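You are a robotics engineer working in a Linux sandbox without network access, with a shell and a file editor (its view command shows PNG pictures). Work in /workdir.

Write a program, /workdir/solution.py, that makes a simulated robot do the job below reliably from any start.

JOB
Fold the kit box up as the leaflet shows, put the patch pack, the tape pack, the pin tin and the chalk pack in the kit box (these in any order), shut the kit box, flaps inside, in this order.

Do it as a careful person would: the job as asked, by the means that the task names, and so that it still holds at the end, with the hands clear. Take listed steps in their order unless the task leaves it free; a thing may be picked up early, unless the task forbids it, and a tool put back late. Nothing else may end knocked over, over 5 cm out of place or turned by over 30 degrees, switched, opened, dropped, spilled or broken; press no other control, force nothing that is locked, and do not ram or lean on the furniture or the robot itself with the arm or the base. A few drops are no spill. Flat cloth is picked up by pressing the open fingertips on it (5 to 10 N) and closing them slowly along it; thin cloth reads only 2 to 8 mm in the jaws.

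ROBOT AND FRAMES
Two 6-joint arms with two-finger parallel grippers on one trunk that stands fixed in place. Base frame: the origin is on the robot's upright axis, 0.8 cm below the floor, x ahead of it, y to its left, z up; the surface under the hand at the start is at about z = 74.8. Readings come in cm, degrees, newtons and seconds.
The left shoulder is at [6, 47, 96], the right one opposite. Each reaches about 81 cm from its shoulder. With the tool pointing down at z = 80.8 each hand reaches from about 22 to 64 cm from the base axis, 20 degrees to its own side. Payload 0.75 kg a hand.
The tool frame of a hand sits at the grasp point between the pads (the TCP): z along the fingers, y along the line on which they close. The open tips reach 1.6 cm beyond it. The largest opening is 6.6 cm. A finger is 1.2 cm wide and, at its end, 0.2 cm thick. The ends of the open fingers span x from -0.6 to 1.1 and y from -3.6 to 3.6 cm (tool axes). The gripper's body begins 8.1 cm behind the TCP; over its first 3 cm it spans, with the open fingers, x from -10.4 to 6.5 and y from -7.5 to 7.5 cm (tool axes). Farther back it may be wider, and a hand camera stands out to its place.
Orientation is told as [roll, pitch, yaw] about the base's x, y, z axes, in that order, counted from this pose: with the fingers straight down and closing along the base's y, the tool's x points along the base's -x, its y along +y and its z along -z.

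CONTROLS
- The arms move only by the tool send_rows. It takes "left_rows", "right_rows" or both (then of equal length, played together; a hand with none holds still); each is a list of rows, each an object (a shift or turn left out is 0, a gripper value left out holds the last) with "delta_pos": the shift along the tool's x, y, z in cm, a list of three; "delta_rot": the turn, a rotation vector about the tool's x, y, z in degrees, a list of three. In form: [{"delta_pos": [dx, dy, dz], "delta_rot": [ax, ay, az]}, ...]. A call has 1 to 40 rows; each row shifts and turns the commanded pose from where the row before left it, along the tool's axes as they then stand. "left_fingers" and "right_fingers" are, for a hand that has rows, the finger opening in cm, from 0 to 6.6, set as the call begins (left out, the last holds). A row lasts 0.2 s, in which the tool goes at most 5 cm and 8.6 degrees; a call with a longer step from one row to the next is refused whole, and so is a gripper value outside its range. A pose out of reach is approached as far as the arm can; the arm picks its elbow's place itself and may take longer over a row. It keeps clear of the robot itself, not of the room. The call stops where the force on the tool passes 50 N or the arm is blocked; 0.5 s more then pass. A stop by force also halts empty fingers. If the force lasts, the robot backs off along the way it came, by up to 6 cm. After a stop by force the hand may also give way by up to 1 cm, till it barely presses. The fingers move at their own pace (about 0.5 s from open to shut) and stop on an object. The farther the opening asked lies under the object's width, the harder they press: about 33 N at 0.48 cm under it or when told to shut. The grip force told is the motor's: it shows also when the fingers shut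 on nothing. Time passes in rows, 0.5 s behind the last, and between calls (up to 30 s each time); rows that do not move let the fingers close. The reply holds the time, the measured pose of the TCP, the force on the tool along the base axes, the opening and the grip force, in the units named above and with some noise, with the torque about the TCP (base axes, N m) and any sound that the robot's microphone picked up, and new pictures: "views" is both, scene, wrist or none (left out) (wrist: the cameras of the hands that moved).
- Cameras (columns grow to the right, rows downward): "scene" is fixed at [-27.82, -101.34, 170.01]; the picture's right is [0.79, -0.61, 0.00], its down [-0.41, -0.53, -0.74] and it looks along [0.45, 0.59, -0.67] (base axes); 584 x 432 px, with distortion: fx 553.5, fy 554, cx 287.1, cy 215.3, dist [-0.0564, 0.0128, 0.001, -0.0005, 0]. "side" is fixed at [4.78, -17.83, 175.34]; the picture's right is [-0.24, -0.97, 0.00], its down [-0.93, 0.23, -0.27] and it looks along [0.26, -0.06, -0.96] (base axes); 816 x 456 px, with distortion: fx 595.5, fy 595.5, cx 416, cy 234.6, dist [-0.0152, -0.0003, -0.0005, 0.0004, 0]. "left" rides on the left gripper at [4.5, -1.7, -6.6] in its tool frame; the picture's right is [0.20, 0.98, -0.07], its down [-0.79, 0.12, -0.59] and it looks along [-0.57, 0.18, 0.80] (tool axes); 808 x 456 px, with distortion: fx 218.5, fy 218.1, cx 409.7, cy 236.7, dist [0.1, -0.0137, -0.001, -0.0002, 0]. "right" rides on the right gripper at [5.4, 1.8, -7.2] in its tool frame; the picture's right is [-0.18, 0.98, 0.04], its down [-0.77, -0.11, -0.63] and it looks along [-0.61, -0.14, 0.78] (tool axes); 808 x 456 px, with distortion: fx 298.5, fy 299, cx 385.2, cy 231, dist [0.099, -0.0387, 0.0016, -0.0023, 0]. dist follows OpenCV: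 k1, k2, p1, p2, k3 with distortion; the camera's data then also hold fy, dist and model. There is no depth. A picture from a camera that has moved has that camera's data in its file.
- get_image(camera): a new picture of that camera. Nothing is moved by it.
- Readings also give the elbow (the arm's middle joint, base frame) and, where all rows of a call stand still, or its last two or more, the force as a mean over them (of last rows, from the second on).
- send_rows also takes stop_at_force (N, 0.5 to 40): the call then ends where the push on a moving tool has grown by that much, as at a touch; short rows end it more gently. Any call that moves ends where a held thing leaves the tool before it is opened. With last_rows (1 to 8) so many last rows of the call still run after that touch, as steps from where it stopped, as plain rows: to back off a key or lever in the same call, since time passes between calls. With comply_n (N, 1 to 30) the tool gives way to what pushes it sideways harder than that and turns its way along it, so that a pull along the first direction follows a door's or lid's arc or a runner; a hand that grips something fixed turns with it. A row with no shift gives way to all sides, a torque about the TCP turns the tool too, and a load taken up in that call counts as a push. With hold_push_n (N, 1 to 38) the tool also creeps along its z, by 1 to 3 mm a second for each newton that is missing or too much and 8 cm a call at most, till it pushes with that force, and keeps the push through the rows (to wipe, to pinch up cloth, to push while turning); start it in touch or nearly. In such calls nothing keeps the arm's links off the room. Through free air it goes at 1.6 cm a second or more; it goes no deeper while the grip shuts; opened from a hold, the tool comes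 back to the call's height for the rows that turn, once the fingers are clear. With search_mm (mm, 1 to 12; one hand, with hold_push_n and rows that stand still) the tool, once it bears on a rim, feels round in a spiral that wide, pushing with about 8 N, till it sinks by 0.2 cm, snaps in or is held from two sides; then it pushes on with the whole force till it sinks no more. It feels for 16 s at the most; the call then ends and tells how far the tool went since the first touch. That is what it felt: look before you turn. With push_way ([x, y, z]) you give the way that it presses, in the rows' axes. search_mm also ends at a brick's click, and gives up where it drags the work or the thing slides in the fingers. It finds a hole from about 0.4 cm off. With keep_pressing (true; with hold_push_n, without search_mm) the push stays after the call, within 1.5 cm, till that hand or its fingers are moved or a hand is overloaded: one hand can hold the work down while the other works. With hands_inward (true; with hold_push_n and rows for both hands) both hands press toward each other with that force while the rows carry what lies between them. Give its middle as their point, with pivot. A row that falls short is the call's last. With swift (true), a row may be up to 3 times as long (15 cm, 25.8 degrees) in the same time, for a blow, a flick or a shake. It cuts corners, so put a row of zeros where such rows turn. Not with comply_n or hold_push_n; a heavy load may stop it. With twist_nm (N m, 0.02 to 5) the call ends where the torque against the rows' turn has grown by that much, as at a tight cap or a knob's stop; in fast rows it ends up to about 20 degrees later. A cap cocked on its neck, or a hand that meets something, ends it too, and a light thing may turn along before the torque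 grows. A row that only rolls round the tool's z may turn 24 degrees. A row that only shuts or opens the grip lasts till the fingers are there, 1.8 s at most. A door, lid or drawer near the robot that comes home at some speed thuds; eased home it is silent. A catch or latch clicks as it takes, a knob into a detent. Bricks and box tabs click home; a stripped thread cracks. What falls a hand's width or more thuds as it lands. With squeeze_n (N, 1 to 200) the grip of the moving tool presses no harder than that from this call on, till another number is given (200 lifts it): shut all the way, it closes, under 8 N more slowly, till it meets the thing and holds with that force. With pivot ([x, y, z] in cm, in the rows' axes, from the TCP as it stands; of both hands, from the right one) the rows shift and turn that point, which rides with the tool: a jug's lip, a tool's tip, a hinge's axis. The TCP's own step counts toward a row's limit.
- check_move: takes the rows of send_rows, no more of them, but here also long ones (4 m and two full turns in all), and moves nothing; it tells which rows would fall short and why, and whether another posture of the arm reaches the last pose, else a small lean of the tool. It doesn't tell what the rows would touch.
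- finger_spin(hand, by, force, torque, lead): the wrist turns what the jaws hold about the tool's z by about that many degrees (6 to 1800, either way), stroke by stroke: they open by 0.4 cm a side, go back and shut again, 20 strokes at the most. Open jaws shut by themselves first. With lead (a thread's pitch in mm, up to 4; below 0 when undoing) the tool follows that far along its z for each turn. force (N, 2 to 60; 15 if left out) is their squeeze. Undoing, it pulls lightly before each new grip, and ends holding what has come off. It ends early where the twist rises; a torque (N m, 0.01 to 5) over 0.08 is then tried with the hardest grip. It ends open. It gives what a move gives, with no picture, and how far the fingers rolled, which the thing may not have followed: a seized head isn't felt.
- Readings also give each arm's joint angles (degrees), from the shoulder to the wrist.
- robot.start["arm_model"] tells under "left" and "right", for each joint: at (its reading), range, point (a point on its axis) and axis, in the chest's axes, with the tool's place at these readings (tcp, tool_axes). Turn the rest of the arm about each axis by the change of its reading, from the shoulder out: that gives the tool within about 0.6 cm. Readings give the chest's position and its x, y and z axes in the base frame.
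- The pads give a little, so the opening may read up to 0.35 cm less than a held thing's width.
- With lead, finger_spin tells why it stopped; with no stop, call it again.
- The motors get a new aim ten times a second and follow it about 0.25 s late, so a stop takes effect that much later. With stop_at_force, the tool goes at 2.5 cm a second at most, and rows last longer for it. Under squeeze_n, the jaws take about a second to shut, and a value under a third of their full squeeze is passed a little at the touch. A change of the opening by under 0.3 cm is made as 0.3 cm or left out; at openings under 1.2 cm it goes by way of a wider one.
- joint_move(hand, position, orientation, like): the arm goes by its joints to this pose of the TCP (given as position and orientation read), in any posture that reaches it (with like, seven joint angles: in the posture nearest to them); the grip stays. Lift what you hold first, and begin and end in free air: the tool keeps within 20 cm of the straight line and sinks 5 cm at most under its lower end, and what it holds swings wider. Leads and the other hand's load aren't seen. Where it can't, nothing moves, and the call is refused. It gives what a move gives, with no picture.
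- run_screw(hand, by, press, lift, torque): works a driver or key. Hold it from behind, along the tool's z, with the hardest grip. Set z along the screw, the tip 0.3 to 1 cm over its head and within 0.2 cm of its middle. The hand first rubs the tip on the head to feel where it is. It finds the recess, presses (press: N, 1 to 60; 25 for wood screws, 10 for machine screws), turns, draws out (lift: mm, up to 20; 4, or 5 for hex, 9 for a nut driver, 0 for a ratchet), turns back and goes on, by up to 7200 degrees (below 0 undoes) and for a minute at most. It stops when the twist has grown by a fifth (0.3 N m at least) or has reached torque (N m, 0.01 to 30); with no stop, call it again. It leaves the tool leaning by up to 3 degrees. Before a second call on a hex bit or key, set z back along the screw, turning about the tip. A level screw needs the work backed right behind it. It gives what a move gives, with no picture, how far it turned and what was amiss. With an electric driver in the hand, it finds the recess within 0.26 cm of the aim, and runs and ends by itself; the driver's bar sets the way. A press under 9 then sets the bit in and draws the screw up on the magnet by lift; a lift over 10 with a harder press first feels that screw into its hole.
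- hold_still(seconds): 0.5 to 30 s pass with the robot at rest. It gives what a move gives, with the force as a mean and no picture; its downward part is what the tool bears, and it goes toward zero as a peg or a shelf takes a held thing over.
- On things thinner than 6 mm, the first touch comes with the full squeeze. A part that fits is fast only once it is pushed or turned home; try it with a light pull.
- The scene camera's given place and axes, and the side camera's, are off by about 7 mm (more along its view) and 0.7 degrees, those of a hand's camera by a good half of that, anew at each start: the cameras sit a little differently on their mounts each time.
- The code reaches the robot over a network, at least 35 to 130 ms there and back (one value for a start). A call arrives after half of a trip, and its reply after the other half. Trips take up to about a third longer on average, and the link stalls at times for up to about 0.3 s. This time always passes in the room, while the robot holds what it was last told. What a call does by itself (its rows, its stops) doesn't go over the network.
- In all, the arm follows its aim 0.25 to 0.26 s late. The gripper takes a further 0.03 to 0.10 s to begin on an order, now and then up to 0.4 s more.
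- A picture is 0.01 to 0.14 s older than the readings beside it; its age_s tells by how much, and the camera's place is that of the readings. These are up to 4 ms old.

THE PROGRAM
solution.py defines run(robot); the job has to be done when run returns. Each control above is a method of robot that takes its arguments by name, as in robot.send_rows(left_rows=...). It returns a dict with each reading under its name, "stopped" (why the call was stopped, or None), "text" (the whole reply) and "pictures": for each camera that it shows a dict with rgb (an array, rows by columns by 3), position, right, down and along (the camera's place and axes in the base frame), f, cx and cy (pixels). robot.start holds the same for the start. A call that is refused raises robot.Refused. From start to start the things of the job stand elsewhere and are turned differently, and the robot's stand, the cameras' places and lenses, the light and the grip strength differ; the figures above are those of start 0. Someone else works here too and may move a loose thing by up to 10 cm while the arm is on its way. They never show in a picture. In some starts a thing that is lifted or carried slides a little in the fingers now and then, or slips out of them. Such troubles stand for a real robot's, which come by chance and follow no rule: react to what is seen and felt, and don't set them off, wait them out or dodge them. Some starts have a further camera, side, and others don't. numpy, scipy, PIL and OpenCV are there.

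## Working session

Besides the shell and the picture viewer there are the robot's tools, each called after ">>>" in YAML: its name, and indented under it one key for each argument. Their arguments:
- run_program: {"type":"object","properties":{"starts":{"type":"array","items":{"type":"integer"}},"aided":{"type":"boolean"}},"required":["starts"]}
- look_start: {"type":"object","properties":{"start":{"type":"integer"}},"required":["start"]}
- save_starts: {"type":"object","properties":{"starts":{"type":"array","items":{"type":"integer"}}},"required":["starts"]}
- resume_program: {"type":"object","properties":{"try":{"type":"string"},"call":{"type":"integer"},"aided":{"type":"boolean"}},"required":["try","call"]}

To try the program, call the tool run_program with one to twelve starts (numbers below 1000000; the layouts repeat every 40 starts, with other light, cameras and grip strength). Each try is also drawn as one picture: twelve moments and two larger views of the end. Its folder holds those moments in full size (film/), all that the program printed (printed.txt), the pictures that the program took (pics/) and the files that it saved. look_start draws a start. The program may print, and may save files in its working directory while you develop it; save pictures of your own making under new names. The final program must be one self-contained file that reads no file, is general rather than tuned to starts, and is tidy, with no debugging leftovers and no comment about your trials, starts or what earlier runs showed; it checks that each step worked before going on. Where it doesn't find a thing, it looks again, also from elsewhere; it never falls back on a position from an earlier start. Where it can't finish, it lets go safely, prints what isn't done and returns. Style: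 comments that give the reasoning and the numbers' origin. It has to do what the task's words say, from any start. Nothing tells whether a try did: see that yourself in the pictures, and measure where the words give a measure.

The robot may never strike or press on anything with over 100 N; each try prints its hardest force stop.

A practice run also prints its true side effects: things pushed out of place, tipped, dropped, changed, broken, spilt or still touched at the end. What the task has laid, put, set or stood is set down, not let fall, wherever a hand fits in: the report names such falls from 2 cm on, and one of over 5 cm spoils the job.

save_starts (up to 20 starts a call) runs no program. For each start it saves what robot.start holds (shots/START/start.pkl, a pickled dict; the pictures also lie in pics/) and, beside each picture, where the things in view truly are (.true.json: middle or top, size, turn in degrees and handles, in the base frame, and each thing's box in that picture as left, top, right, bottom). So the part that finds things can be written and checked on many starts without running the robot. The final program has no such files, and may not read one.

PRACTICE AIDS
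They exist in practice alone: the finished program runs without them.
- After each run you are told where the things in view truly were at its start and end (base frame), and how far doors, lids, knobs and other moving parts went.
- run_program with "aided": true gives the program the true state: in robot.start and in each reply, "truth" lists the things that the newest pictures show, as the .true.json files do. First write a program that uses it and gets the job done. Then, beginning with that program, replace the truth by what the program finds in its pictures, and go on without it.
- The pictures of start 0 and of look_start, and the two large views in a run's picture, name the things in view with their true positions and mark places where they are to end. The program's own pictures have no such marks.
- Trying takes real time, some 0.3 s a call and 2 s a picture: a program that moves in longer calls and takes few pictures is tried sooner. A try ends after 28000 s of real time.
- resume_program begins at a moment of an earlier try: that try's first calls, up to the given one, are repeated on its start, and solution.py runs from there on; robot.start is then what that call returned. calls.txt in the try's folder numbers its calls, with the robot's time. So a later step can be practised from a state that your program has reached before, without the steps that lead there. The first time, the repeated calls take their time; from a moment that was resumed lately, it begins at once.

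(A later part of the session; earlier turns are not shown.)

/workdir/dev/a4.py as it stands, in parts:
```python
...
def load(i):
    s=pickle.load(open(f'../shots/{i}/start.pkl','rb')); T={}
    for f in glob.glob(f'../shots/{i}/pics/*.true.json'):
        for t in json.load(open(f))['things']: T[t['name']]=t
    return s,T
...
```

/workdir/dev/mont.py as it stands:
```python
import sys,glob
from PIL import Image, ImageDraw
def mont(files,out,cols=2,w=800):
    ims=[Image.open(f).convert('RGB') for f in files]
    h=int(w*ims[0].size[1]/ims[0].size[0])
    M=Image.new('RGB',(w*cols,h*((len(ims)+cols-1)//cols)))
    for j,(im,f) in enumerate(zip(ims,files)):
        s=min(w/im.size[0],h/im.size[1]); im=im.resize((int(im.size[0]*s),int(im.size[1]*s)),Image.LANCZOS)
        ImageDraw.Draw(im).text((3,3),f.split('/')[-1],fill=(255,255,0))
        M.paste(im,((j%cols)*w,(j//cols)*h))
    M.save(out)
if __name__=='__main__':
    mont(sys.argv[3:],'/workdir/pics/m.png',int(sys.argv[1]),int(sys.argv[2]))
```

```bash
cd /workdir/dev; cat mk.sh lib0.py kin0.py cam0.py vis0.py
```

```text
cd /workdir/dev; cat lib0.py kin0.py cam0.py vis0.py mot0.py > l0.py; cat l0.py $1 > ../solution.py
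if [ -n "$2" ]; then python3 - $2 $3 >> ../solution.py <<'PY'
import sys,pickle,glob
d=glob.glob('/workdir/runs/%s*'%sys.argv[1])[0]; t=[float(l.split()[1]) for l in open(d+'/calls.txt') if l.split()[0]==sys.argv[2]][0]
S=pickle.load(open(d+'/states.pkl','rb')); k=max(x for x in S if x<=t+0.11); print('WARM=%r'%S[k]); print('state',k,t,file=sys.stderr)
PY
fi
python3 -m py_compile ../solution.py
import numpy as np, cv2, pickle, time
from scipy.spatial.transform import Rotation as Rot, Slerp
np.set_printoptions(precision=2, suppress=True, linewidth=200)
R_DOWN = np.diag([-1.0, 1.0, -1.0])
def rpy2R(o): return Rot.from_euler('xyz', o, degrees=True).as_matrix() @ R_DOWN
def R2rpy(R): return Rot.from_matrix(R @ R_DOWN).as_euler('xyz', degrees=True)
def unit(v): v=np.asarray(v,float); return v/np.linalg.norm(v)
def rot(axis,deg): return Rot.from_rotvec(unit(axis)*np.radians(deg)).as_matrix()
class Bot:
    def __init__(s, robot):
        s.r=robot; s.last=robot.start; s.cmd={}; s.log=[]
        for h in ('left','right'): s.sync(h)
    def meas(s,h): return np.array(s.last[h+'_position'],float), rpy2R(s.last[h+'_orientation'])
    def sync(s,h): s.cmd[h]=s.meas(h)
    def move(s, left=None, right=None, step=3.0, turn=7.0, n=None, still=0, **kw):
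        goals={h:g for h,g in (('left',left),('right',right)) if g is not None}
        N=1
        for h,(p,R) in goals.items():
            p0,R0=s.cmd[h]
            N=max(N,int(np.ceil(np.linalg.norm(np.array(p)-p0)/step)),int(np.ceil(np.degrees(Rot.from_matrix(R0.T@R).magnitude())/turn)))
        N=n or N
        paths={}
        for h,(p,R) in goals.items():
            p0,R0=s.cmd[h]; rv=Rot.from_matrix(R0.T@R).as_rotvec()
            paths[h]=[(p0+(np.array(p)-p0)*t,R0@Rot.from_rotvec(rv*t).as_matrix()) for t in list(np.arange(1,N+1)/N)+[1]*still]
        return s.play(paths,**kw)
    def play(s,paths,**kw):
        N=len(next(iter(paths.values())))
        for a in range(0,N,40):
            args=dict(kw)
            if a+40<N: args.pop('views',None)
            for h,P in paths.items():
                p0,R0=s.cmd[h]; rows=[]
                for p,R in P[a:a+40]:
                    rows.append({'delta_pos':(R0.T@(p-p0)).tolist(),'delta_rot':np.degrees(Rot.from_matrix(R0.T@R).as_rotvec()).tolist()}); p0,R0=p,R
                s.cmd[h]=(p0,R0); args[h+'_rows']=rows
            s.last=s.r.send_rows(**args)
            s.log.append((dict(s.cmd),s.last))
            if s.last['stopped']: print('STOPPED',s.last['stopped']); break
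        return s.last
    def show(s,tag,hands=('left','right')):
        for h in hands:
            p,R=s.meas(h); pc,Rc=s.cmd[h]
            print(tag,h[0],'t',s.last['t'],'p',p,'err',p-pc,'rerr',np.degrees(Rot.from_matrix(R@Rc.T).as_rotvec()),'F',s.last[h+'_wrist_force'],'op',s.last[h+'_opening'],s.last[h+'_gripper_force'])
    def pic(s,cam):
        r=s.r.get_image(camera=cam); s.log.append((dict(s.cmd),r)); return r
    def save(s): pickle.dump(s.log,open('log.pkl','wb'))
TIP=np.array([0.0,0,1.65])
def truth_box(tr):
    T={t['name']:t for t in tr}
    if 'kit box' not in T: return None
    b=T['kit box']; return np.array([b['centre'][0],b['centre'][1],b['foot_top_z'][0]]), rot([0,0,1],b['yaw']-180)
def angles(r):
    tr=r['truth']; tr=tr['things'] if isinstance(tr,dict) else tr
    o=[]
    for t in sorted(tr,key=lambda t:t['name']):
        if t['name']=='kit box': o.append('box %s y%s t%s'%(t['centre'],t['yaw'],t['tilt']))
        elif 'now' in t and t['name'].startswith('kit box'): o.append(''.join(w[0] for w in t['name'][8:].split())+'=%.0f'%t['now'])
    return ' '.join(o)
def frame(z,y):
    z=unit(z); y=np.array(y,float); y=unit(y-z*(y@z)); return np.c_[np.cross(y,z),y,z]
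SH={'left':np.array([6.0,47.0,96.0]),'right':np.array([6.0,-47.0,96.0])}
L1=30.585; A1=np.radians(11.23); L2=30.0; L3=19.98
def Rx(a): c,s=np.cos(a),np.sin(a); return np.array([[1,0,0],[0,c,-s],[0,s,c]])
def Ry(a): c,s=np.cos(a),np.sin(a); return np.array([[c,0,s],[0,1,0],[-s,0,c]])
def Rz(a): c,s=np.cos(a),np.sin(a); return np.array([[c,-s,0],[s,c,0],[0,0,1]])
FL=np.array([[0,0,1.],[0,1,0],[-1,0,0]])
def fk(h,q,full=False):
    R0=Rz(q[0]); R1=R0@Ry(q[1]); e=SH[h]+R1@Ry(A1)@[0,0,L1]
    R2=R1@Ry(q[2]-np.pi/2); w=e+R2[:,0]*L2
    R3=R2@Rx(q[3]); R4=R3@Ry(q[4]); R5=R4@Rx(q[5]); p=w+R5[:,0]*L3
    if full: return p,R5@FL,np.array([SH[h],SH[h],e,w,w,w]),np.array([[0,0,1],R0[:,1],R0[:,1],R2[:,0],R3[:,1],R4[:,0]])
    return p,R5@FL
def ik(h,p,R,near):
    w=p-R[:,2]*L3-SH[h]; q0=np.arctan2(w[1],w[0]); r=np.hypot(w[0],w[1]); d=np.linalg.norm(w)
    c=(L1*L1+d*d-L2*L2)/(2*L1*d)
    if c>1: return None
    a=np.arctan2(r,w[2])-np.arccos(c); q1=a-A1
    pit=np.arctan2(-(w[2]-L1*np.cos(a)),r-L1*np.sin(a)); q2=pit-q1+np.pi/2
    M=(Rz(q0)@Ry(pit)).T@R@FL.T
    best=None
    for s in (1,-1):
        q=np.array([q0,q1,q2,np.arctan2(s*M[1,0],-s*M[2,0]),s*np.arccos(np.clip(M[0,0],-1,1)),np.arctan2(s*M[0,1],s*M[0,2])])
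        q=near+(q-near+np.pi)%(2*np.pi)-np.pi
        if best is None or np.abs(q-near).sum()<np.abs(best-near).sum(): best=q
    return best
def joints(h,r):
    q=np.radians(np.delete(r[h+'_joint angles'],2))
    return q*[-1,1,1,-1,1,-1] if h=='left' else q
def jac(h,q):
    p,R,P,A=fk(h,q,True); return np.r_[np.cross(A,p-P).T,A.T]
def camR(c): return np.c_[c['right'],c['down'],c['along']]
def project(c,P,pose=None):
    p,R=pose if pose is not None else (np.asarray(c['position']),camR(c))
    X=(np.asarray(P,float)-p)@R; z=np.maximum(X[...,2],1e-3); x=X[...,0]/z; y=X[...,1]/z
    k1,k2,p1,p2,k3=c['dist']; r2=x*x+y*y; s=1+r2*(k1+r2*(k2+r2*k3))
    u=x*s+2*p1*x*y+p2*(r2+2*x*x); v=y*s+p1*(r2+2*y*y)+2*p2*x*y
    ok=(X[...,2]>0.5)&(1+r2*(3*k1+r2*(5*k2+7*r2*k3))>0.3)&(r2<6)
    return np.where(ok[...,None],np.stack([c['f']*u+c['cx'],c['fy']*v+c['cy']],-1),-1e4)
from scipy.optimize import least_squares
def grav(h,q):
    p,R,P,A=fk(h,q,True)
    ms=[(1,0.8,0.3*P[1]+0.7*P[2]),(2,0.75,0.4*P[2]+0.6*P[3]),(5,0.75,P[3]+R[:,2]*8.0-R[:,0]*1.0)]
    return np.array([sum(m*9.81*np.cross((x-P[j])/100,[0,0,-1])@A[j] for k,m,x in ms if k>=j) for j in range(6)])
HALF=[(3.1,19.2),(3.2,19.5),(6.3,19.5),(6.4,19.2),(8.05,19.2),(8.4,14.15),(8.4,13.5),(8.7,13.5),(8.7,7.9),(8.95,7.9),(8.95,13.8),(12.7,13.8),(13.75,11.9),(13.75,7.85),(13.95,7.85),(13.95,-7.85),(13.75,-7.85),(13.75,-11.9),(12.7,-13.8),(8.95,-13.8),(8.95,-7.9),(8.55,-7.9),(8.55,-13.5),(8.2,-13.5),(8.2,-14.1),(9.0,-14.4),(10.2,-15.4),(11.5,-17.1),(12.6,-19.0),(12.6,-26.4),(8.2,-28.1),(8.2,-28.8),(7.6,-28.8),(6.5,-33.3)]
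def outline(step=0.5):
    loops=[HALF+[(-x,y) for x,y in HALF[::-1]]]+[[(a,7.25),(b,7.25),(b,7.7),(a,7.7)] for a,b in ((2.95,6.6),(-6.6,-2.95))]
    P=[];N=[];I=[];k=0
    for L in loops:
        L=np.array(L)
        for a,b in zip(L,np.roll(L,-1,0)):
            l=np.linalg.norm(b-a); n=int((l-0.3)/step+0.5); t=(b-a)/l
            for s in (np.arange(n)+0.5)/max(n,1): P.append(np.r_[a+t*(0.15+s*(l-0.3)),0.3]); N.append([-t[1],t[0],0]); I.append(k)
            k+=1
    return np.array(P),np.array(N),np.array(I)
def samp(im,uv): return cv2.remap(im,uv[...,0].astype(np.float32),uv[...,1].astype(np.float32),cv2.INTER_LINEAR,borderMode=cv2.BORDER_REPLICATE)
def find_edges(c,img,bad,P,N,pose,rng):
    T=np.cross(N,[0,0,1.]); uv=project(c,P,pose); t=project(c,P+T*0.05,pose)-uv; n=np.c_[t[:,1],-t[:,0]]; n/=np.linalg.norm(n,axis=1)[:,None]+1e-9
    n*=np.sign(np.sum(n*(project(c,P+N*0.05,pose)-uv),1))[:,None]
    s=np.arange(-rng-1,rng+1.01,0.5); L=samp(img,uv[:,None]+n[:,None]*s[None,:,None]); g=L[:,:-4]-L[:,4:]; s=s[2:-2]
    k=np.clip((g*(1-0.4*(s/rng)**2)).argmax(1),1,len(s)-2); i=np.arange(len(k)); a,b,d=g[i,k-1],g[i,k],g[i,k+1]
    off=s[k]+0.25*np.clip((a-d)/np.minimum(a-2*b+d,-1e-6),-2,2); m=uv+n*off[:,None]; H,W=img.shape
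    ok=(b>0.12*L.max(1))&(m[:,0]>3)&(m[:,0]<W-4)&(m[:,1]>3)&(m[:,1]<H-4)&(samp(bad,m[:,None])[:,0]==0)&(np.abs(off)<rng-0.5)
    return ok,m,n
```

```bash
cd /workdir/dev; cat mot0.py; cat e28.py
```

```text
COMP=np.array([.8,.15,.12,.85,.32,3.5]); SAG=np.array([0,-.152,-.114,-.75,-.3,0]); BAND=np.array([.1,.166,.38,.18,.23,.2]); BANDG=np.array([0,.094,0,0,0,0])
def slerp(a,b,t): return a[0]+(b[0]-a[0])*t, a[1]@Rot.from_rotvec(Rot.from_matrix(a[1].T@b[1]).as_rotvec()*t).as_matrix()
WARM=None
class Rig:
    """poses are (fingertip point, axes) in true world"""
    def __init__(s,robot,off):
        s.r=robot; s.last=robot.start if 'left_position' in robot.start else robot.hold_still(seconds=0.5); s.off={h:np.radians(off[h]) for h in SH}; s.cmd={}; s.q={}; s.side={}; s.bias={}; s.log=[]; s.F={h:np.zeros(3) for h in SH}
        s.states={}
        for h in SH:
            if WARM is not None:
                s.cmd[h]=s.guess(h); s.q[h]=s.mq(h); s.side[h]=np.zeros(6); s.bias[h]=np.zeros(6); s.F[h]=-np.array(s.last[h+'_wrist_force'])*[0,0,1]; continue
            p=np.array(s.last[h+'_position'])+[0,0,1]
            s.last=robot.joint_move(hand=h,position=p.tolist(),orientation=[0,0,0]); s.cmd[h]=(p,R_DOWN)
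            s.q[h]=s.mq(h); s.side[h]=np.zeros(6); s.bias[h]=np.zeros(6)
    def mq(s,h): 
        q=joints(h,s.last); return q
    def tip(s,h,q): p,R=fk(h,q+s.off[h]); return p+R@TIP,R
    def at(s,h): return s.tip(h,s.mq(h))
    def aim(s,h): return s.tip(h,s.q[h])
    def solve(s,h,pose,near):
        q=ik(h,pose[0]-pose[1]@TIP,pose[1],near+s.off[h])
        if q is None: raise RuntimeError('reach %s %s'%(h,pose[0]))
        return q-s.off[h]
    def go(s,left=None,right=None,step=2.5,turn=6.5,still=0,settle=0,**kw):
        G={h:[s.aim(h)]+(g if isinstance(g,list) else [g]) for h,g in (('left',left),('right',right)) if g is not None}
        Q={h:[s.q[h]] for h in G}
        for k in range(1,len(next(iter(G.values())))):
            n=max(1,*[int(np.ceil(max(np.linalg.norm(g[k][0]-g[k-1][0])/step,np.degrees(Rot.from_matrix(g[k][1].T@g[k-1][1]).magnitude())/turn))) for g in G.values()])
            for h,g in G.items():
                for i in range(1,n+1): Q[h].append(s.solve(h,slerp(g[k-1],g[k],i/n),Q[h][-1]))
        s.play({h:q[1:]+q[-1:]*still for h,q in Q.items()},**kw)
        for _ in range(settle):
            H=[h for h in G if np.linalg.norm(s.at(h)[0]-s.aim(h)[0])>0.12]
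            if not H: break
            for h in H:
                e=np.degrees(s.q[h]-s.mq(h)); flip=(e*s.side[h]<0)&(np.abs(e)>0.12); s.side[h][flip]=np.sign(e[flip]); s.bias[h]+=0.7*e
            s.play({h:[s.q[h]] for h in H})
        return s.last
    def play(s,Q,**kw):
        C={h:[s.cmd[h]] for h in Q}
        for k in range(len(next(iter(Q.values())))):
            G={}
            for h in Q:
                q=Q[h][k]; dq=np.degrees(q-s.q[h]); s.side[h]=np.clip(s.side[h]+dq/0.1,-1,1); s.bias[h]*=np.exp(-np.abs(dq).max()/15); s.q[h]=q; g=grav(h,q)
                G[h]=(C[h][-1],fk(h,q+np.radians(SAG*g+s.side[h]*(BAND+BANDG*np.abs(g))+s.bias[h]+COMP*(jac(h,q)[:3].T@s.F[h])/100)))
            n=max(1,*[int(np.ceil(max(np.linalg.norm(b[0]-a[0])/3.5,np.degrees(Rot.from_matrix(a[1].T@b[1]).magnitude())/8.3))) for a,b in G.values()])
            for h,(a,b) in G.items(): C[h]+=[slerp(a,b,(i+1)/n) for i in range(n)]
        import re
        while len(C[h])>1:
            args=dict(kw); n=min(40,len(C[h])-1)
            if len(C[h])>41: args.pop('views',None)
            for h,c in C.items(): args[h+'_rows']=[{'delta_pos':(a[1].T@(b[0]-a[0])).tolist(),'delta_rot':np.degrees(Rot.from_matrix(a[1].T@b[1]).as_rotvec()).tolist()} for a,b in zip(c[:n],c[1:])]
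            s.last=s.r.send_rows(**args)
            extra=[l for l in s.last['text'].split('\n') if not l.startswith(('left','right','t:','chest','stops so'))]
            if extra: print('  !!',[e[:90] for e in extra])
            if s.last['stopped']:
                m=re.search(r'row (\d+)',s.last['text']); n=int(m.group(1)) if m else n
                for h in Q:
                    if h in s.last['text'].split('stopped in')[-1][:30] or len(Q)==1: s.cmd[h]=s.guess(h)
                    else: s.cmd[h]=s.guess(h)
                if 'held thing' not in s.last['text']:
                    for h in Q: s.q[h]=s.mq(h)
                    break
                for h in Q: g=C[h][n]; C[h]=[slerp(s.cmd[h],g,t) for t in (0,1/3,2/3)]+C[h][n:]
            else:
                for h in Q: C[h]=C[h][n:]; s.cmd[h]=C[h][0]
                s.states[s.last['t']]=pickle.dumps({k:getattr(s,k) for k in ('cmd','q','side','bias','F','o','B')}); pickle.dump(s.states,open('states.pkl','wb'))
    def guess(s,h):
        q=s.mq(h); J=jac(h,q); tau=J[:3].T@s.last[h+'_wrist_force']/100+J[3:].T@s.last[h+'_moment']
        return fk(h,q+np.radians(SAG*grav(h,q)-COMP*tau))
    def grip(s,h,w,n=3,**kw): s.play({h:[s.q[h]]*n},**{h+'_fingers':w},**kw)
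    def pic(s,cam): return s.r.get_image(camera=cam)
    def save(s): pickle.dump(s.log,open('log.pkl','wb'))
MOCK=np.array(eval(__import__("os").environ.get("DRY","0,0,0")))
OFF21={'left':[-0.46,-0.16,0.13,-1.21,-1.75,-0.29],'right':[-0.68,0.08,-0.01,-0.5,2.03,-1.41]}
class Ex(Rig):
    def __init__(s,robot):
        super().__init__(robot,OFF21); s.upd(robot.get_image(camera='side')['truth'])
        if WARM: s.__dict__.update(pickle.loads(WARM))
    def upd(s,tr):
        x=truth_box(tr)
        if x: s.o=x[0]+MOCK+[-0.18,-0.44,0.1]; s.B=x[1]@Rz(np.radians(-1.07))
    def P(s,p,R): return (s.o+s.B@np.array(p,float), s.B@R)
    def loc(s,h): return s.B.T@(s.at(h)[0]-s.o)
    def st(s,tag,h='right',cam=None):
        print(tag,h[0],s.loc(h),'e',s.B.T@(s.at(h)[0]-s.aim(h)[0]),'F',np.round(s.B.T@np.array(s.last[h+'_wrist_force'])),'op',s.last[h+'_opening'],angles(s.pic(cam)) if cam else '')
    def A(s,cam='side'):
        W=angles(s.pic(cam)).replace(', ',',').split(); old=getattr(s,'old',[]); s.old=W
        return ' '.join(w for w in W if w not in old)
def cs(a): return np.cos(np.radians(a)),np.sin(np.radians(a))
UP=np.array([0,0,1.])
class Fx(Ex):
    h='right'
    def rep(b,tag,pic=True):
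        h=b.h; print(tag,b.last[h+'_opening'],b.last[h+'_gripper_force'],np.round(b.B.T@b.last[h+'_wrist_force']),b.B.T@(b.at(h)[0]-b.aim(h)[0]),b.A('side' if pic is True else pic) if pic else '')
    def see(b,cam='side'):
        if hasattr(b.r,'op') and isinstance(b.r.op,dict): return
        r=b.pic(cam); z=b.o[2]; b.upd(r['truth']); b.o[2]=z; print('  see',' '.join(w for w in angles(r).split() if not w.endswith(('=0','=-0'))))
    def reg(b,N): h=b.h; b.F[h][2]=np.clip(b.F[h][2]-0.7*(N-b.last[h+'_wrist_force'][2]),-2*N,0)
    def mv(b,g,w=None,**kw):
        if w is not None: kw[b.h+'_fingers']=float(w)
        b.go(**{b.h:g},**kw)
    def wait(b,T):
        while T>0:
            b.last=b.r.hold_still(seconds=min(T,30)); T-=30
            extra=[l[:90] for l in b.last['text'].split('\n') if not l.startswith(('left','right','t:','chest','stops so'))]
            if extra: print('  !!',extra)
    def anchor(b,pose,w,N,above=8):
        p,R=pose; b.mv((p+UP*above,R),w); b.mv((p+UP*0.6,R),settle=2); b.mv(pose,step=0.3); b.F[b.h]=-UP*N*0.7; b.mv(pose); b.reg(N); b.mv(pose)
    def lever(b,hinge,out,w0,d,flip,top=50,N=25,T=4,wide=0):
        h=b.h; al=np.cross(UP,out)
        def U(a): return out*cs(a)[0]+UP*cs(a)[1]
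        def Rr(phi): return frame(np.cross(al,U(phi)),flip*U(phi))
        def Q(d,phi,w,z=0.25): return b.P(hinge-out*d+UP*z+U(phi)*w/2,Rr(phi))
        if wide: b.mv([Q(d-wide,0,w0,10),Q(d-wide,0,w0,1.0),Q(d,0,w0,0.9)],w0,step=1.5); b.rep('aligned')
        b.anchor(Q(d,-2,w0),w0,N,0.6 if wide else 10); b.grip(h,0,n=6,squeeze_n=10); b.rep('squeeze',0)
        b.mv(Q(d+0.15,-2,b.last[h+'_opening']),still=2)
        for f in range(10,top+1,10):
            b.reg(N); b.mv([Q(d+0.15,x,b.last[h+'_opening']) for x in np.arange(f-7.5,f+1,2.5)])
        b.rep('lifted'); b.wait(T)
        b.F[h]*=0.4; b.mv(Q(d,top,w0),w0,still=2); b.mv([Q(d,x,w0) for x in range(top-5,-1,-5)]); b.F[h]*=0; b.mv(Q(d,0,w0,0.5))
        return U,Rr
    def fold(b,hinge,out,W,flip=-1,d=0.9,top=135):
        h=b.h; hinge=np.array(hinge,float); out=np.array(out,float)
        U,Rr=b.lever(hinge,out,min(6.6,W+d+0.4),d,flip)
        hB=W*cs(28)[1]-0.35
        def E(a): return b.P(hinge+UP*0.15+U(a)*W-UP*hB-out*(hB/np.tan(np.radians(a))+0.2)/2,Rr(0))
        def G(a): return b.P(hinge+UP*0.15+U(a)*(W-hB),Rr(a-90))
        b.mv(E(28),0,squeeze_n=18,still=4); b.mv([E(x) for x in (45,62,90)],0,step=0.25)
        b.grip(h,0,squeeze_n=200); b.rep('gripped',0); assert b.last[h+'_opening']>0.1
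        b.mv([G(x) for x in range(90,top+1,5)]); b.rep('over'); b.wait(8)
        b.mv([G(x) for x in range(top,84,-5)]); b.grip(h,3); p,R=b.aim(h); b.mv((p+UP*6,R)); b.see()
    def ear(b,sx,sy,flip,T=6,top=143,N=22,v=0):
        h=b.h; H=np.array([8.65*sx,7.81*sy,0])
        def D(a): c,s=cs(a); return np.array([-s*sx,c*sy,0])
        A=H+D(top)*3.0+D(top+90)*0.15+UP*0.28
        def Q(a,w,z=0,t=3):
            u=D(a-90)*cs(t)[0]+UP*cs(t)[1]; dn=D(a-90)*cs(t)[1]-UP*cs(t)[0]; c,s=cs(np.interp(a,[45,90,105,137],[-18,-5,3,18]))
            return b.P(A+u*w/2+UP*(z+0.6*abs(s)),frame(dn*c-D(a)*s,flip*u))
        b.anchor(Q(45,6.6),6.6,N)
        for a,w in ((58,6.6),(72,6.3),(86,5.4),(100,4.4),(113,3.2),(top-11,1.9),(top,0.6)):
            b.reg(N); b.mv(Q(a,w),w); b.rep('ear %d'%a,bool(v) or a==top)
        b.wait(T)
        for a,w in ((top-11,1.9),(113,3.2),(100,4.4),(86,4.4)):
            b.reg(N); b.mv(Q(a,w),w); b.rep('back %d'%a,bool(v))
        b.F[h]*=0; b.mv([Q(a,w,0.3),Q(a,w,8)]); b.see()
    def drag(b,xy,yaw,N=14):
        h=b.h; Rl=frame(-UP,[0,1,0]); b.anchor(b.P([0,-3,0.28],Rl),6.6,N); a=b.aim(h)
        b.o=np.r_[xy,b.o[2]]; b.B=Rz(np.radians(yaw)); g=b.P([0,-3,0.28],Rl); n=int(np.linalg.norm(a[0]-g[0])/3)+1
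        for i in range(n): b.reg(N); b.mv(slerp(a,g,(i+1)/n),step=0.6); b.rep('drag',0)
        b.F[h]*=0; b.mv([g,(g[0]+UP*8,g[1])]); b.see()
    def hold_down(b,p,tilt=15,N=22):
        h=b.h; R=frame([0,cs(tilt)[1],-cs(tilt)[0]],[1,0,0]); b.anchor(b.P(p,R),6.6,N); b.reg(N); b.mv(b.aim(h)); b.rep('anchor',0)
    def let_go(b):
        h=b.h; b.F[h]*=0; p,R=b.aim(h); b.mv([(p,R),(p+UP*10,R)])
    def front(b):
        out=np.array([0,1.,0])
        def U(a): return out*cs(a)[0]+UP*cs(a)[1]
        def G(f,T,s=2.5): return b.P(out*8.16+UP*0.15+U(f)*5.98+U(T)*s,frame(-U(T),U(T-90)))
        def K(Y,z,t,w): return b.P(out*Y+UP*z-U(-t)*w/2,frame(-U(90-t),U(-t)))
        b.h='right'; b.hold_down([0,-4.5,0.28],17); b.see(); b.h=h='left'
        b.mv([K(17,12,20,6.6),K(16,4,45,6.6),K(14.8,0.8,45,6.6)],6.6); b.mv(K(12.3,0.9,45,6.6),step=0.6); b.rep('under')
        for f in (40,55,70,90):
            p=out*8.16+UP*0.15+U(f)*4.2+U(f-90)*0.15; b.mv(K(p[1],p[2],45,6.6),step=0.6); b.rep('fw %d'%f)
        for z,t,w in ((3.8,45,4.2),(3.6,30,3.6),(3.2,15,3.2),(2.5,0,2.8),(1.5,0,2.4),(1.5,0,1.6),(1.5,0,0)):
            b.mv(K(8.3,z,t,max(w,1)),w,step=0.4,turn=3,still=2); b.rep('fork %s %s %s'%(z,t,w))
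        b.wait(3); b.grip(h,3); b.rep('open'); b.mv(K(9.3,10,0,3)); b.see('left')
        b.h='right'; b.let_go(); b.see()
    def crease(b,hinge,out,flip,d,top=45,N=22,sq=14,v=1):
        h=b.h; hinge=np.array(hinge,float); out=np.array(out,float); al=np.cross(UP,out)
        def U(a): return out*cs(a)[0]+UP*cs(a)[1]
        def Q(phi,w,z=0.25): return b.P(hinge-out*d+UP*z+U(phi)*w/2,frame(np.cross(al,U(phi)),flip*U(phi)))
        b.anchor(Q(0,6.6),6.6,N,0.6 if np.linalg.norm(b.aim(h)[0]-Q(0,6.6)[0])<2 else 9); w=6.6
        for f,dw in ((0,.9),(12,.7),(22,.8),(30,1),(38,1),(top,1),(top,1),(top,1)):
            w=max(b.last[h+'_opening']-dw,0); b.reg(N); b.mv(Q(f,w+0.2),w,squeeze_n=sq,turn=3); v and b.rep('cr %d %.1f'%(f,w))
        b.wait(8); b.rep('held')
        for f,w in ((top,2.5),(top,4),(30,5),(10,5)): b.reg(N); b.mv(Q(f,w),w)
        b.F[h]*=0; b.mv([Q(10,5,0.4),Q(0,5,9)]); b.see()
    def sync(b,h):
        p,R=fk(h,b.mq(h)); p=p+UP; b.last=b.r.joint_move(hand=h,position=p.tolist(),orientation=R2rpy(R).tolist(),like=b.last[h+'_joint angles']); b.cmd[h]=(p,R); b.q[h]=b.mq(h); b.bias[h]*=0; b.F[h]*=0
    def take(b):
        h=b.h; R=frame([0,0,-1],[0,1,0]); b.mv([b.P([0,7.85,12],R),b.P([0,7.85,3],R)],3,settle=1); b.grip(h,0,squeeze_n=200); b.rep('took',0)
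    def carry(b,xy,yaw):
        h=b.h; p,R=b.aim(h); l=(b.B.T@(p-b.o),b.B.T@R); b.o=np.r_[xy,b.o[2]]; b.B=Rz(np.radians(yaw)); b.mv(b.P(*l),step=1,turn=3); b.see()
    def lidpt(b,bw,tot,s,d,X=0):
        def U(a): return np.array([0,-cs(a)[0],cs(a)[1]])
        return np.array([X,-8.16,0.15])+U(bw)*5.29+U(tot)*s+U(tot+90)*d
def tiltX(t,flip=1): return frame([0,cs(t)[1],-cs(t)[0]],[flip,0,0])
def run(robot):
    b=Fx(robot); h='right'; b.see(); b.sync(h); b.sync('left')
    def C(bw,tot,t=50,d=-0.5,s=12): return b.P(b.lidpt(bw,tot,s,d),tiltX(t,1))
    b.mv([b.P([0,-10,22],frame(-UP,[0,1,0])),b.P([0,-33,22],tiltX(20)),b.P([0,-33,5],tiltX(50))],5)
    b.h='left'; b.mv([b.P([0,14,14],tiltX(-20,-1))]); b.take(); b.F['left']=-UP*8; b.mv(b.aim('left')); b.h=h
    b.mv(b.P([0,-24,5],tiltX(50)),step=1)
    for L in (((40,30),(45,45)),((52,60),(58,75),(64,90))):
        b.mv([C(*x) for x in L],step=0.8); b.rep('lift %s'%(L[-1],))
    b.mv(C(75,90,s=5),step=0.8); b.rep('slide'); b.mv(C(92,90,s=0),step=0.8); b.rep('slide'); b.wait(8); b.rep('held')
    b.mv([C(75,90,s=5),C(64,90),C(52,60),C(45,45)],step=1); b.see()
    b.h='left'; b.F['left']*=0; b.grip('left',3); b.let_go(); b.anchor(b.P([0,7.1,5.9],tiltX(-48,-1)),6.6,22,6); b.rep('hold'); b.h=h
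    for L in (((54,60),(60,70),(66,80)),((72,95,45),(78,110,40)),((84,122,35),(88,135,30)),((90,143,25),(91,150,20))):
        b.mv([C(*x) for x in L],step=0.8); b.rep('close %s'%(L[-1],))
    b.pic('left'); b.mv(C(84,150,20),step=0.4); b.rep('pull')
    b.h='left'; b.F['left']*=0; p,R=b.aim('left'); b.mv([(p+UP*0.7,R),(p+UP*1+b.B[:,1]*6,R)]); b.pic('left'); b.h=h
    for x in ((84,158,20),(84,166,20),(87,173,20),(90,180,20)): b.mv(C(*x),step=0.4); b.rep('close %s'%(x,)); b.pic('left')
    for N in (8,14): b.reg(N); b.mv(C(93,180,20),still=3); b.rep('press')
    b.let_go(); b.see(); b.wait(15); b.see(); b.pic('left')
```

```bash
cd /workdir; cat runs/036_start21/printed.txt | tail -40; tail -30 runs/036_start21/calls.txt | cut -c1-150; ls runs/036_start21 runs/036_start21/pics | head -60; python3 -c "
import json
t=json.load(open('shots/21/pics/000_side.true.json'))
t=t['things'] if isinstance(t,dict) else t
for x in t: print(x)
" | cut -c1-420
```

```text
  see box [40.1, -3.1, 73.6] y-178.0 t0 bw=38 fw=90 iw=91 lbe=93 ls=90 l=-19 rbe=92 rlw=88 rs=90 wt=89
took 0.84 32.9 [0. 1. 4.] [ 0.06 -0.    0.01] 
lift (45, 45) 5.05 0.1 [ 0.  0. -3.] [-0.03 -0.04  0.03] box [40.0,-2.9,73.6] y-178.0 t0 bw=58 fw=90 iw=92 llw=84 ls=90 l=-14 lf=103 rlw=88 rs=90 wt=88
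lift (64, 90) 5.05 0.1 [-3. -2.  0.] [ 0.12 -0.13 -0.19] bw=87 l=-6
slide 5.05 0.0 [-1. -2.  1.] [ 0.04 -0.3  -0.36] bw=86 lbe=93 l=-7 rbe=92
slide 5.05 0.1 [-2. -3.  2.] [ 0.31 -0.43 -0.11] bw=90 ls=90 l=-12
held 5.05 0.1 [-3. -4.  2.] [ 0.31 -0.43 -0.11] [40.1,-3.0,73.6]
  see box [40.1, -3.0, 73.6] y-178.0 t0 bw=57 fw=90 iw=92 llw=84 ls=90 l=-12 lf=103 rlw=88 rs=90 wt=88
hold 6.59 0.1 [-2.  1. 17.] [-0.07 -0.07 -0.25] [40.1,-2.9,73.6] bw=57 l=-13 lf=103 rs=90 wt=87
close (66, 80) 5.05 0.0 [-2. -2. -1.] [ 0.13 -0.09 -0.07] bw=82 l=-8
close (78, 110, 40) 5.05 0.0 [-4. -3.  0.] [ 0.22 -0.12 -0.2 ] bw=90 l=15
close (88, 135, 30) 5.05 0.3 [-4. -6. -0.] [ 0.31 -0.44 -0.28] bw=91 llw=86 l=42
close (91, 150, 20) 5.05 0.1 [-4. -6.  0.] [ 0.32 -0.38 -0.3 ] llw=88 l=58
pull 5.04 0.1 [ 5.  6. -0.] [ 0.23 -0.01  0.02] bw=90 l=57
close (84, 158, 20) 5.04 0.1 [-3. -5.  2.] [0.13 0.07 0.04] [40.1,-2.8,73.6] l=64 lf=102
close (84, 166, 20) 5.05 0.0 [-4. -4.  2.] [0.09 0.09 0.  ] l=73
close (87, 173, 20) 5.05 0.4 [-4. -5.  2.] [ 0.21 -0.03 -0.08] [40.1,-2.7,73.6] l=81
close (90, 180, 20) 5.05 0.0 [-3. -4.  2.] [ 0.23 -0.03 -0.03] [40.1,-2.5,73.6] l=88
press 5.05 0.2 [-3. -4.  2.] [ 0.22 -0.26 -0.4 ] [40.1,-2.4,73.6] l=90
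press 5.05 0.1 [-2. -4.  5.] [ 0.06 -0.4  -0.91] [39.9,-2.5,73.6] l=92
  see box [40.0, -1.3, 73.6] y-179.0 t0 bw=80 fw=90 iw=92 llw=87 ls=90 l=57 lf=102 rlw=88 rs=90 wt=87
  see box [40.0, -1.3, 73.6] y-179.0 t0 bw=80 fw=90 iw=92 llw=87 ls=90 l=57 lf=102 rlw=88 rs=90 wt=87
746 1238.5 s send_rows
747 1238.6 s get_image
748 1240.2 s send_rows
749 1240.3 s get_image
750 1240.3 s get_image
751 1241.3 s send_rows
752 1241.4 s get_image
753 1243.0 s send_rows
754 1243.0 s get_image
755 1244.7 s send_rows
756 1244.7 s get_image
757 1244.8 s get_image
758 1246.4 s send_rows
759 1246.5 s get_image
760 1246.5 s get_image
761 1247.9 s send_rows
762 1248.0 s get_image
763 1248.1 s get_image
764 1249.5 s send_rows
765 1249.5 s get_image
766 1249.6 s get_image
767 1251.0 s send_rows
768 1251.0 s get_image
769 1252.4 s send_rows
770 1252.5 s get_image
771 1254.3 s send_rows
772 1254.4 s get_image
773 1270.0 s hold_still
774 1270.0 s get_image
775 1270.1 s get_image
runs/036_start21:
calls.txt
film
film.png
pics
printed.txt
solution.py
states.pkl

runs/036_start21/pics:
779_side.json
779_side.png
780_side.json
780_side.png
790_side.json
790_side.png
792_side.json
792_side.png
794_side.json
794_side.png
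796_side.json
796_side.png
798_side.json
798_side.png
800_side.json
800_side.png
810_side.json
810_side.png
812_side.json
812_side.png
814_side.json
814_side.png
816_side.json
816_side.png
818_side.json
818_side.png
819_left.json
819_left.png
821_side.json
821_side.png
823_left.json
823_left.png
825_side.json
825_side.png
826_left.json
826_left.png
828_side.json
828_side.png
829_left.json
829_left.png
831_side.json
831_side.png
832_left.json
832_left.png
834_side.json
834_side.png
835_left.json
835_left.png
837_side.json
837_side.png
{'name': 'kit box', 'centre': [38.5, -10.6, 73.6], 'size': [17.3, 16.3, 0.3], 'yaw': 170.0, 'tilt': 0, 'foot_top_z': [73.4, 73.7], 'box': [381, 261, 483, 343]}
{'name': 'patch pack', 'centre': [35.7, 28.8, 74.5], 'size': [5.2, 5.2, 2.1], 'yaw': 119.0, 'tilt': 0, 'foot_top_z': [73.4, 75.6], 'box': [266, 212, 290, 236]}
{'name': 'kit box inside', 'top': [38.5, -10.7, 73.7], 'size': [14.6, 12.6], 'yaw': 170.0}
{'name': 'tape pack', 'centre': [48.7, 17.7, 74.3], 'size': [8.1, 4.0, 1.7], 'yaw': -111.0, 'tilt': 0, 'foot_top_z': [73.4, 75.2], 'box': [330, 184, 362, 217]}
{'name': 'pin tin', 'centre': [60.0, 18.8, 74.4], 'size': [4.4, 4.4, 2.0], 'yaw': 78.0, 'tilt': 0, 'foot_top_z': [73.4, 75.4], 'box': [356, 151, 374, 170]}
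{'name': 'chalk pack', 'centre': [56.2, 28.8, 74.4], 'size': [5.2, 3.8, 1.8], 'yaw': -41.0, 'tilt': 0, 'foot_top_z': [73.4, 75.3], 'box': [310, 145, 335, 167]}
{'name': 'kit box right side', 'centre': [27.4, -8.5, 73.6], 'moves': 'turns', 'axis': [0.18, 0.98, 0.0], 'pivot': [30.0, -9.0, 73.6], 'now': -0.0, 'shut_open': [90.0, 0.0], 'box': [367, 298, 436, 360]}
{'name': 'kit box front wall', 'centre': [40.5, 0.1, 73.6], 'moves': 'turns', 'axis': [0.98, -0.18, 0.0], 'pivot': [40.0, -2.5, 73.6], 'now': -0.0, 'shut_open': [90.0, 0.0], 'box': [362, 240, 402, 298]}
{'name': 'kit box right front ear', 'centre': [29.4, 2.0, 73.6], 'handles': [[30.2, 4.2, 73.6]], 'moves': 'turns', 'axis': [0.98, -0.18, 0.0], 'pivot': [28.8, -0.8, 73.6], 'now': -0.0, 'shut_open': [90.0, 0.0], 'box': [350, 284, 381, 316]}
{'name': 'kit box wall top', 'centre': [41.0, 3.0, 73.6], 'moves': 'turns', 'axis': [0.98, -0.18, 0.0], 'pivot': [41.0, 2.7, 73.6], 'now': -0.0, 'shut_open': [90.0, 0.0], 'box': [361, 258, 383, 283]}
{'name': 'kit box inner wall', 'centre': [41.6, 5.9, 73.6], 'handles': [[41.9, 7.7, 73.6]], 'moves': 'turns', 'axis': [0.98, -0.18, 0.0], 'pivot': [41.1, 3.3, 73.6], 'now': -0.0, 'shut_open': [90.0, 0.0], 'box': [345, 216, 392, 281]}
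{'name': 'kit box back wall', 'centre': [36.6, -21.2, 73.6], 'moves': 'turns', 'axis': [-0.98, 0.18, 0.0], 'pivot': [37.1, -18.6, 73.6], 'now': -0.0, 'shut_open': [90.0, 0.0], 'box': [437, 283, 502, 358]}
{'name': 'kit box right back ear', 'centre': [25.5, -19.1, 73.6], 'handles': [[25.5, -21.4, 73.6]], 'moves': 'turns', 'axis': [-0.98, 0.18, 0.0], 'pivot': [26.0, -16.2, 73.6], 'now': 0.0, 'shut_open': [90.0, 0.0], 'box': [422, 343, 456, 373]}
{'name': 'kit box left side', 'centre': [49.7, -12.6, 73.6], 'moves': 'turns', 'axis': [-0.18, -0.98, 0.0], 'pivot': [47.1, -12.1, 73.6], 'now': -0.0, 'shut_open': [90.0, 0.0], 'box': [434, 225, 495, 282]}
{'name': 'side wall', 'centre': [50.2, 37.9, 79.5], 'size': [0.9, 13.4, 9.6], 'yaw': -90.0, 'tilt': 0, 'foot_top_z': [74.6, 84.3], 'box': [272, 118, 292, 145]}
{'name': 'kit box left front ear', 'centre': [51.6, -2.0, 73.6], 'handles': [[51.0, 0.4, 73.6]], 'moves': 'turns', 'axis': [0.98, -0.18, 0.0], 'pivot': [51.1, -4.9, 73.6], 'now': -0.0, 'shut_open': [90.0, 0.0], 'box': [429, 220, 441, 235]}
```

```bash
cd /workdir/runs/036_start21/pics; ls | tail -20; cd /workdir/dev; P=../runs/036_start21/pics; python3 mont.py 2 808 $P/823_left.png $P/829_left.png $P/835_left.png $(ls $P/*_left.png | tail -1)
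```

```text
829_left.json
829_left.png
831_side.json
831_side.png
832_left.json
832_left.png
834_side.json
834_side.png
835_left.json
835_left.png
837_side.json
837_side.png
839_side.json
839_side.png
841_side.json
841_side.png
843_side.json
843_side.png
844_left.json
844_left.png
```

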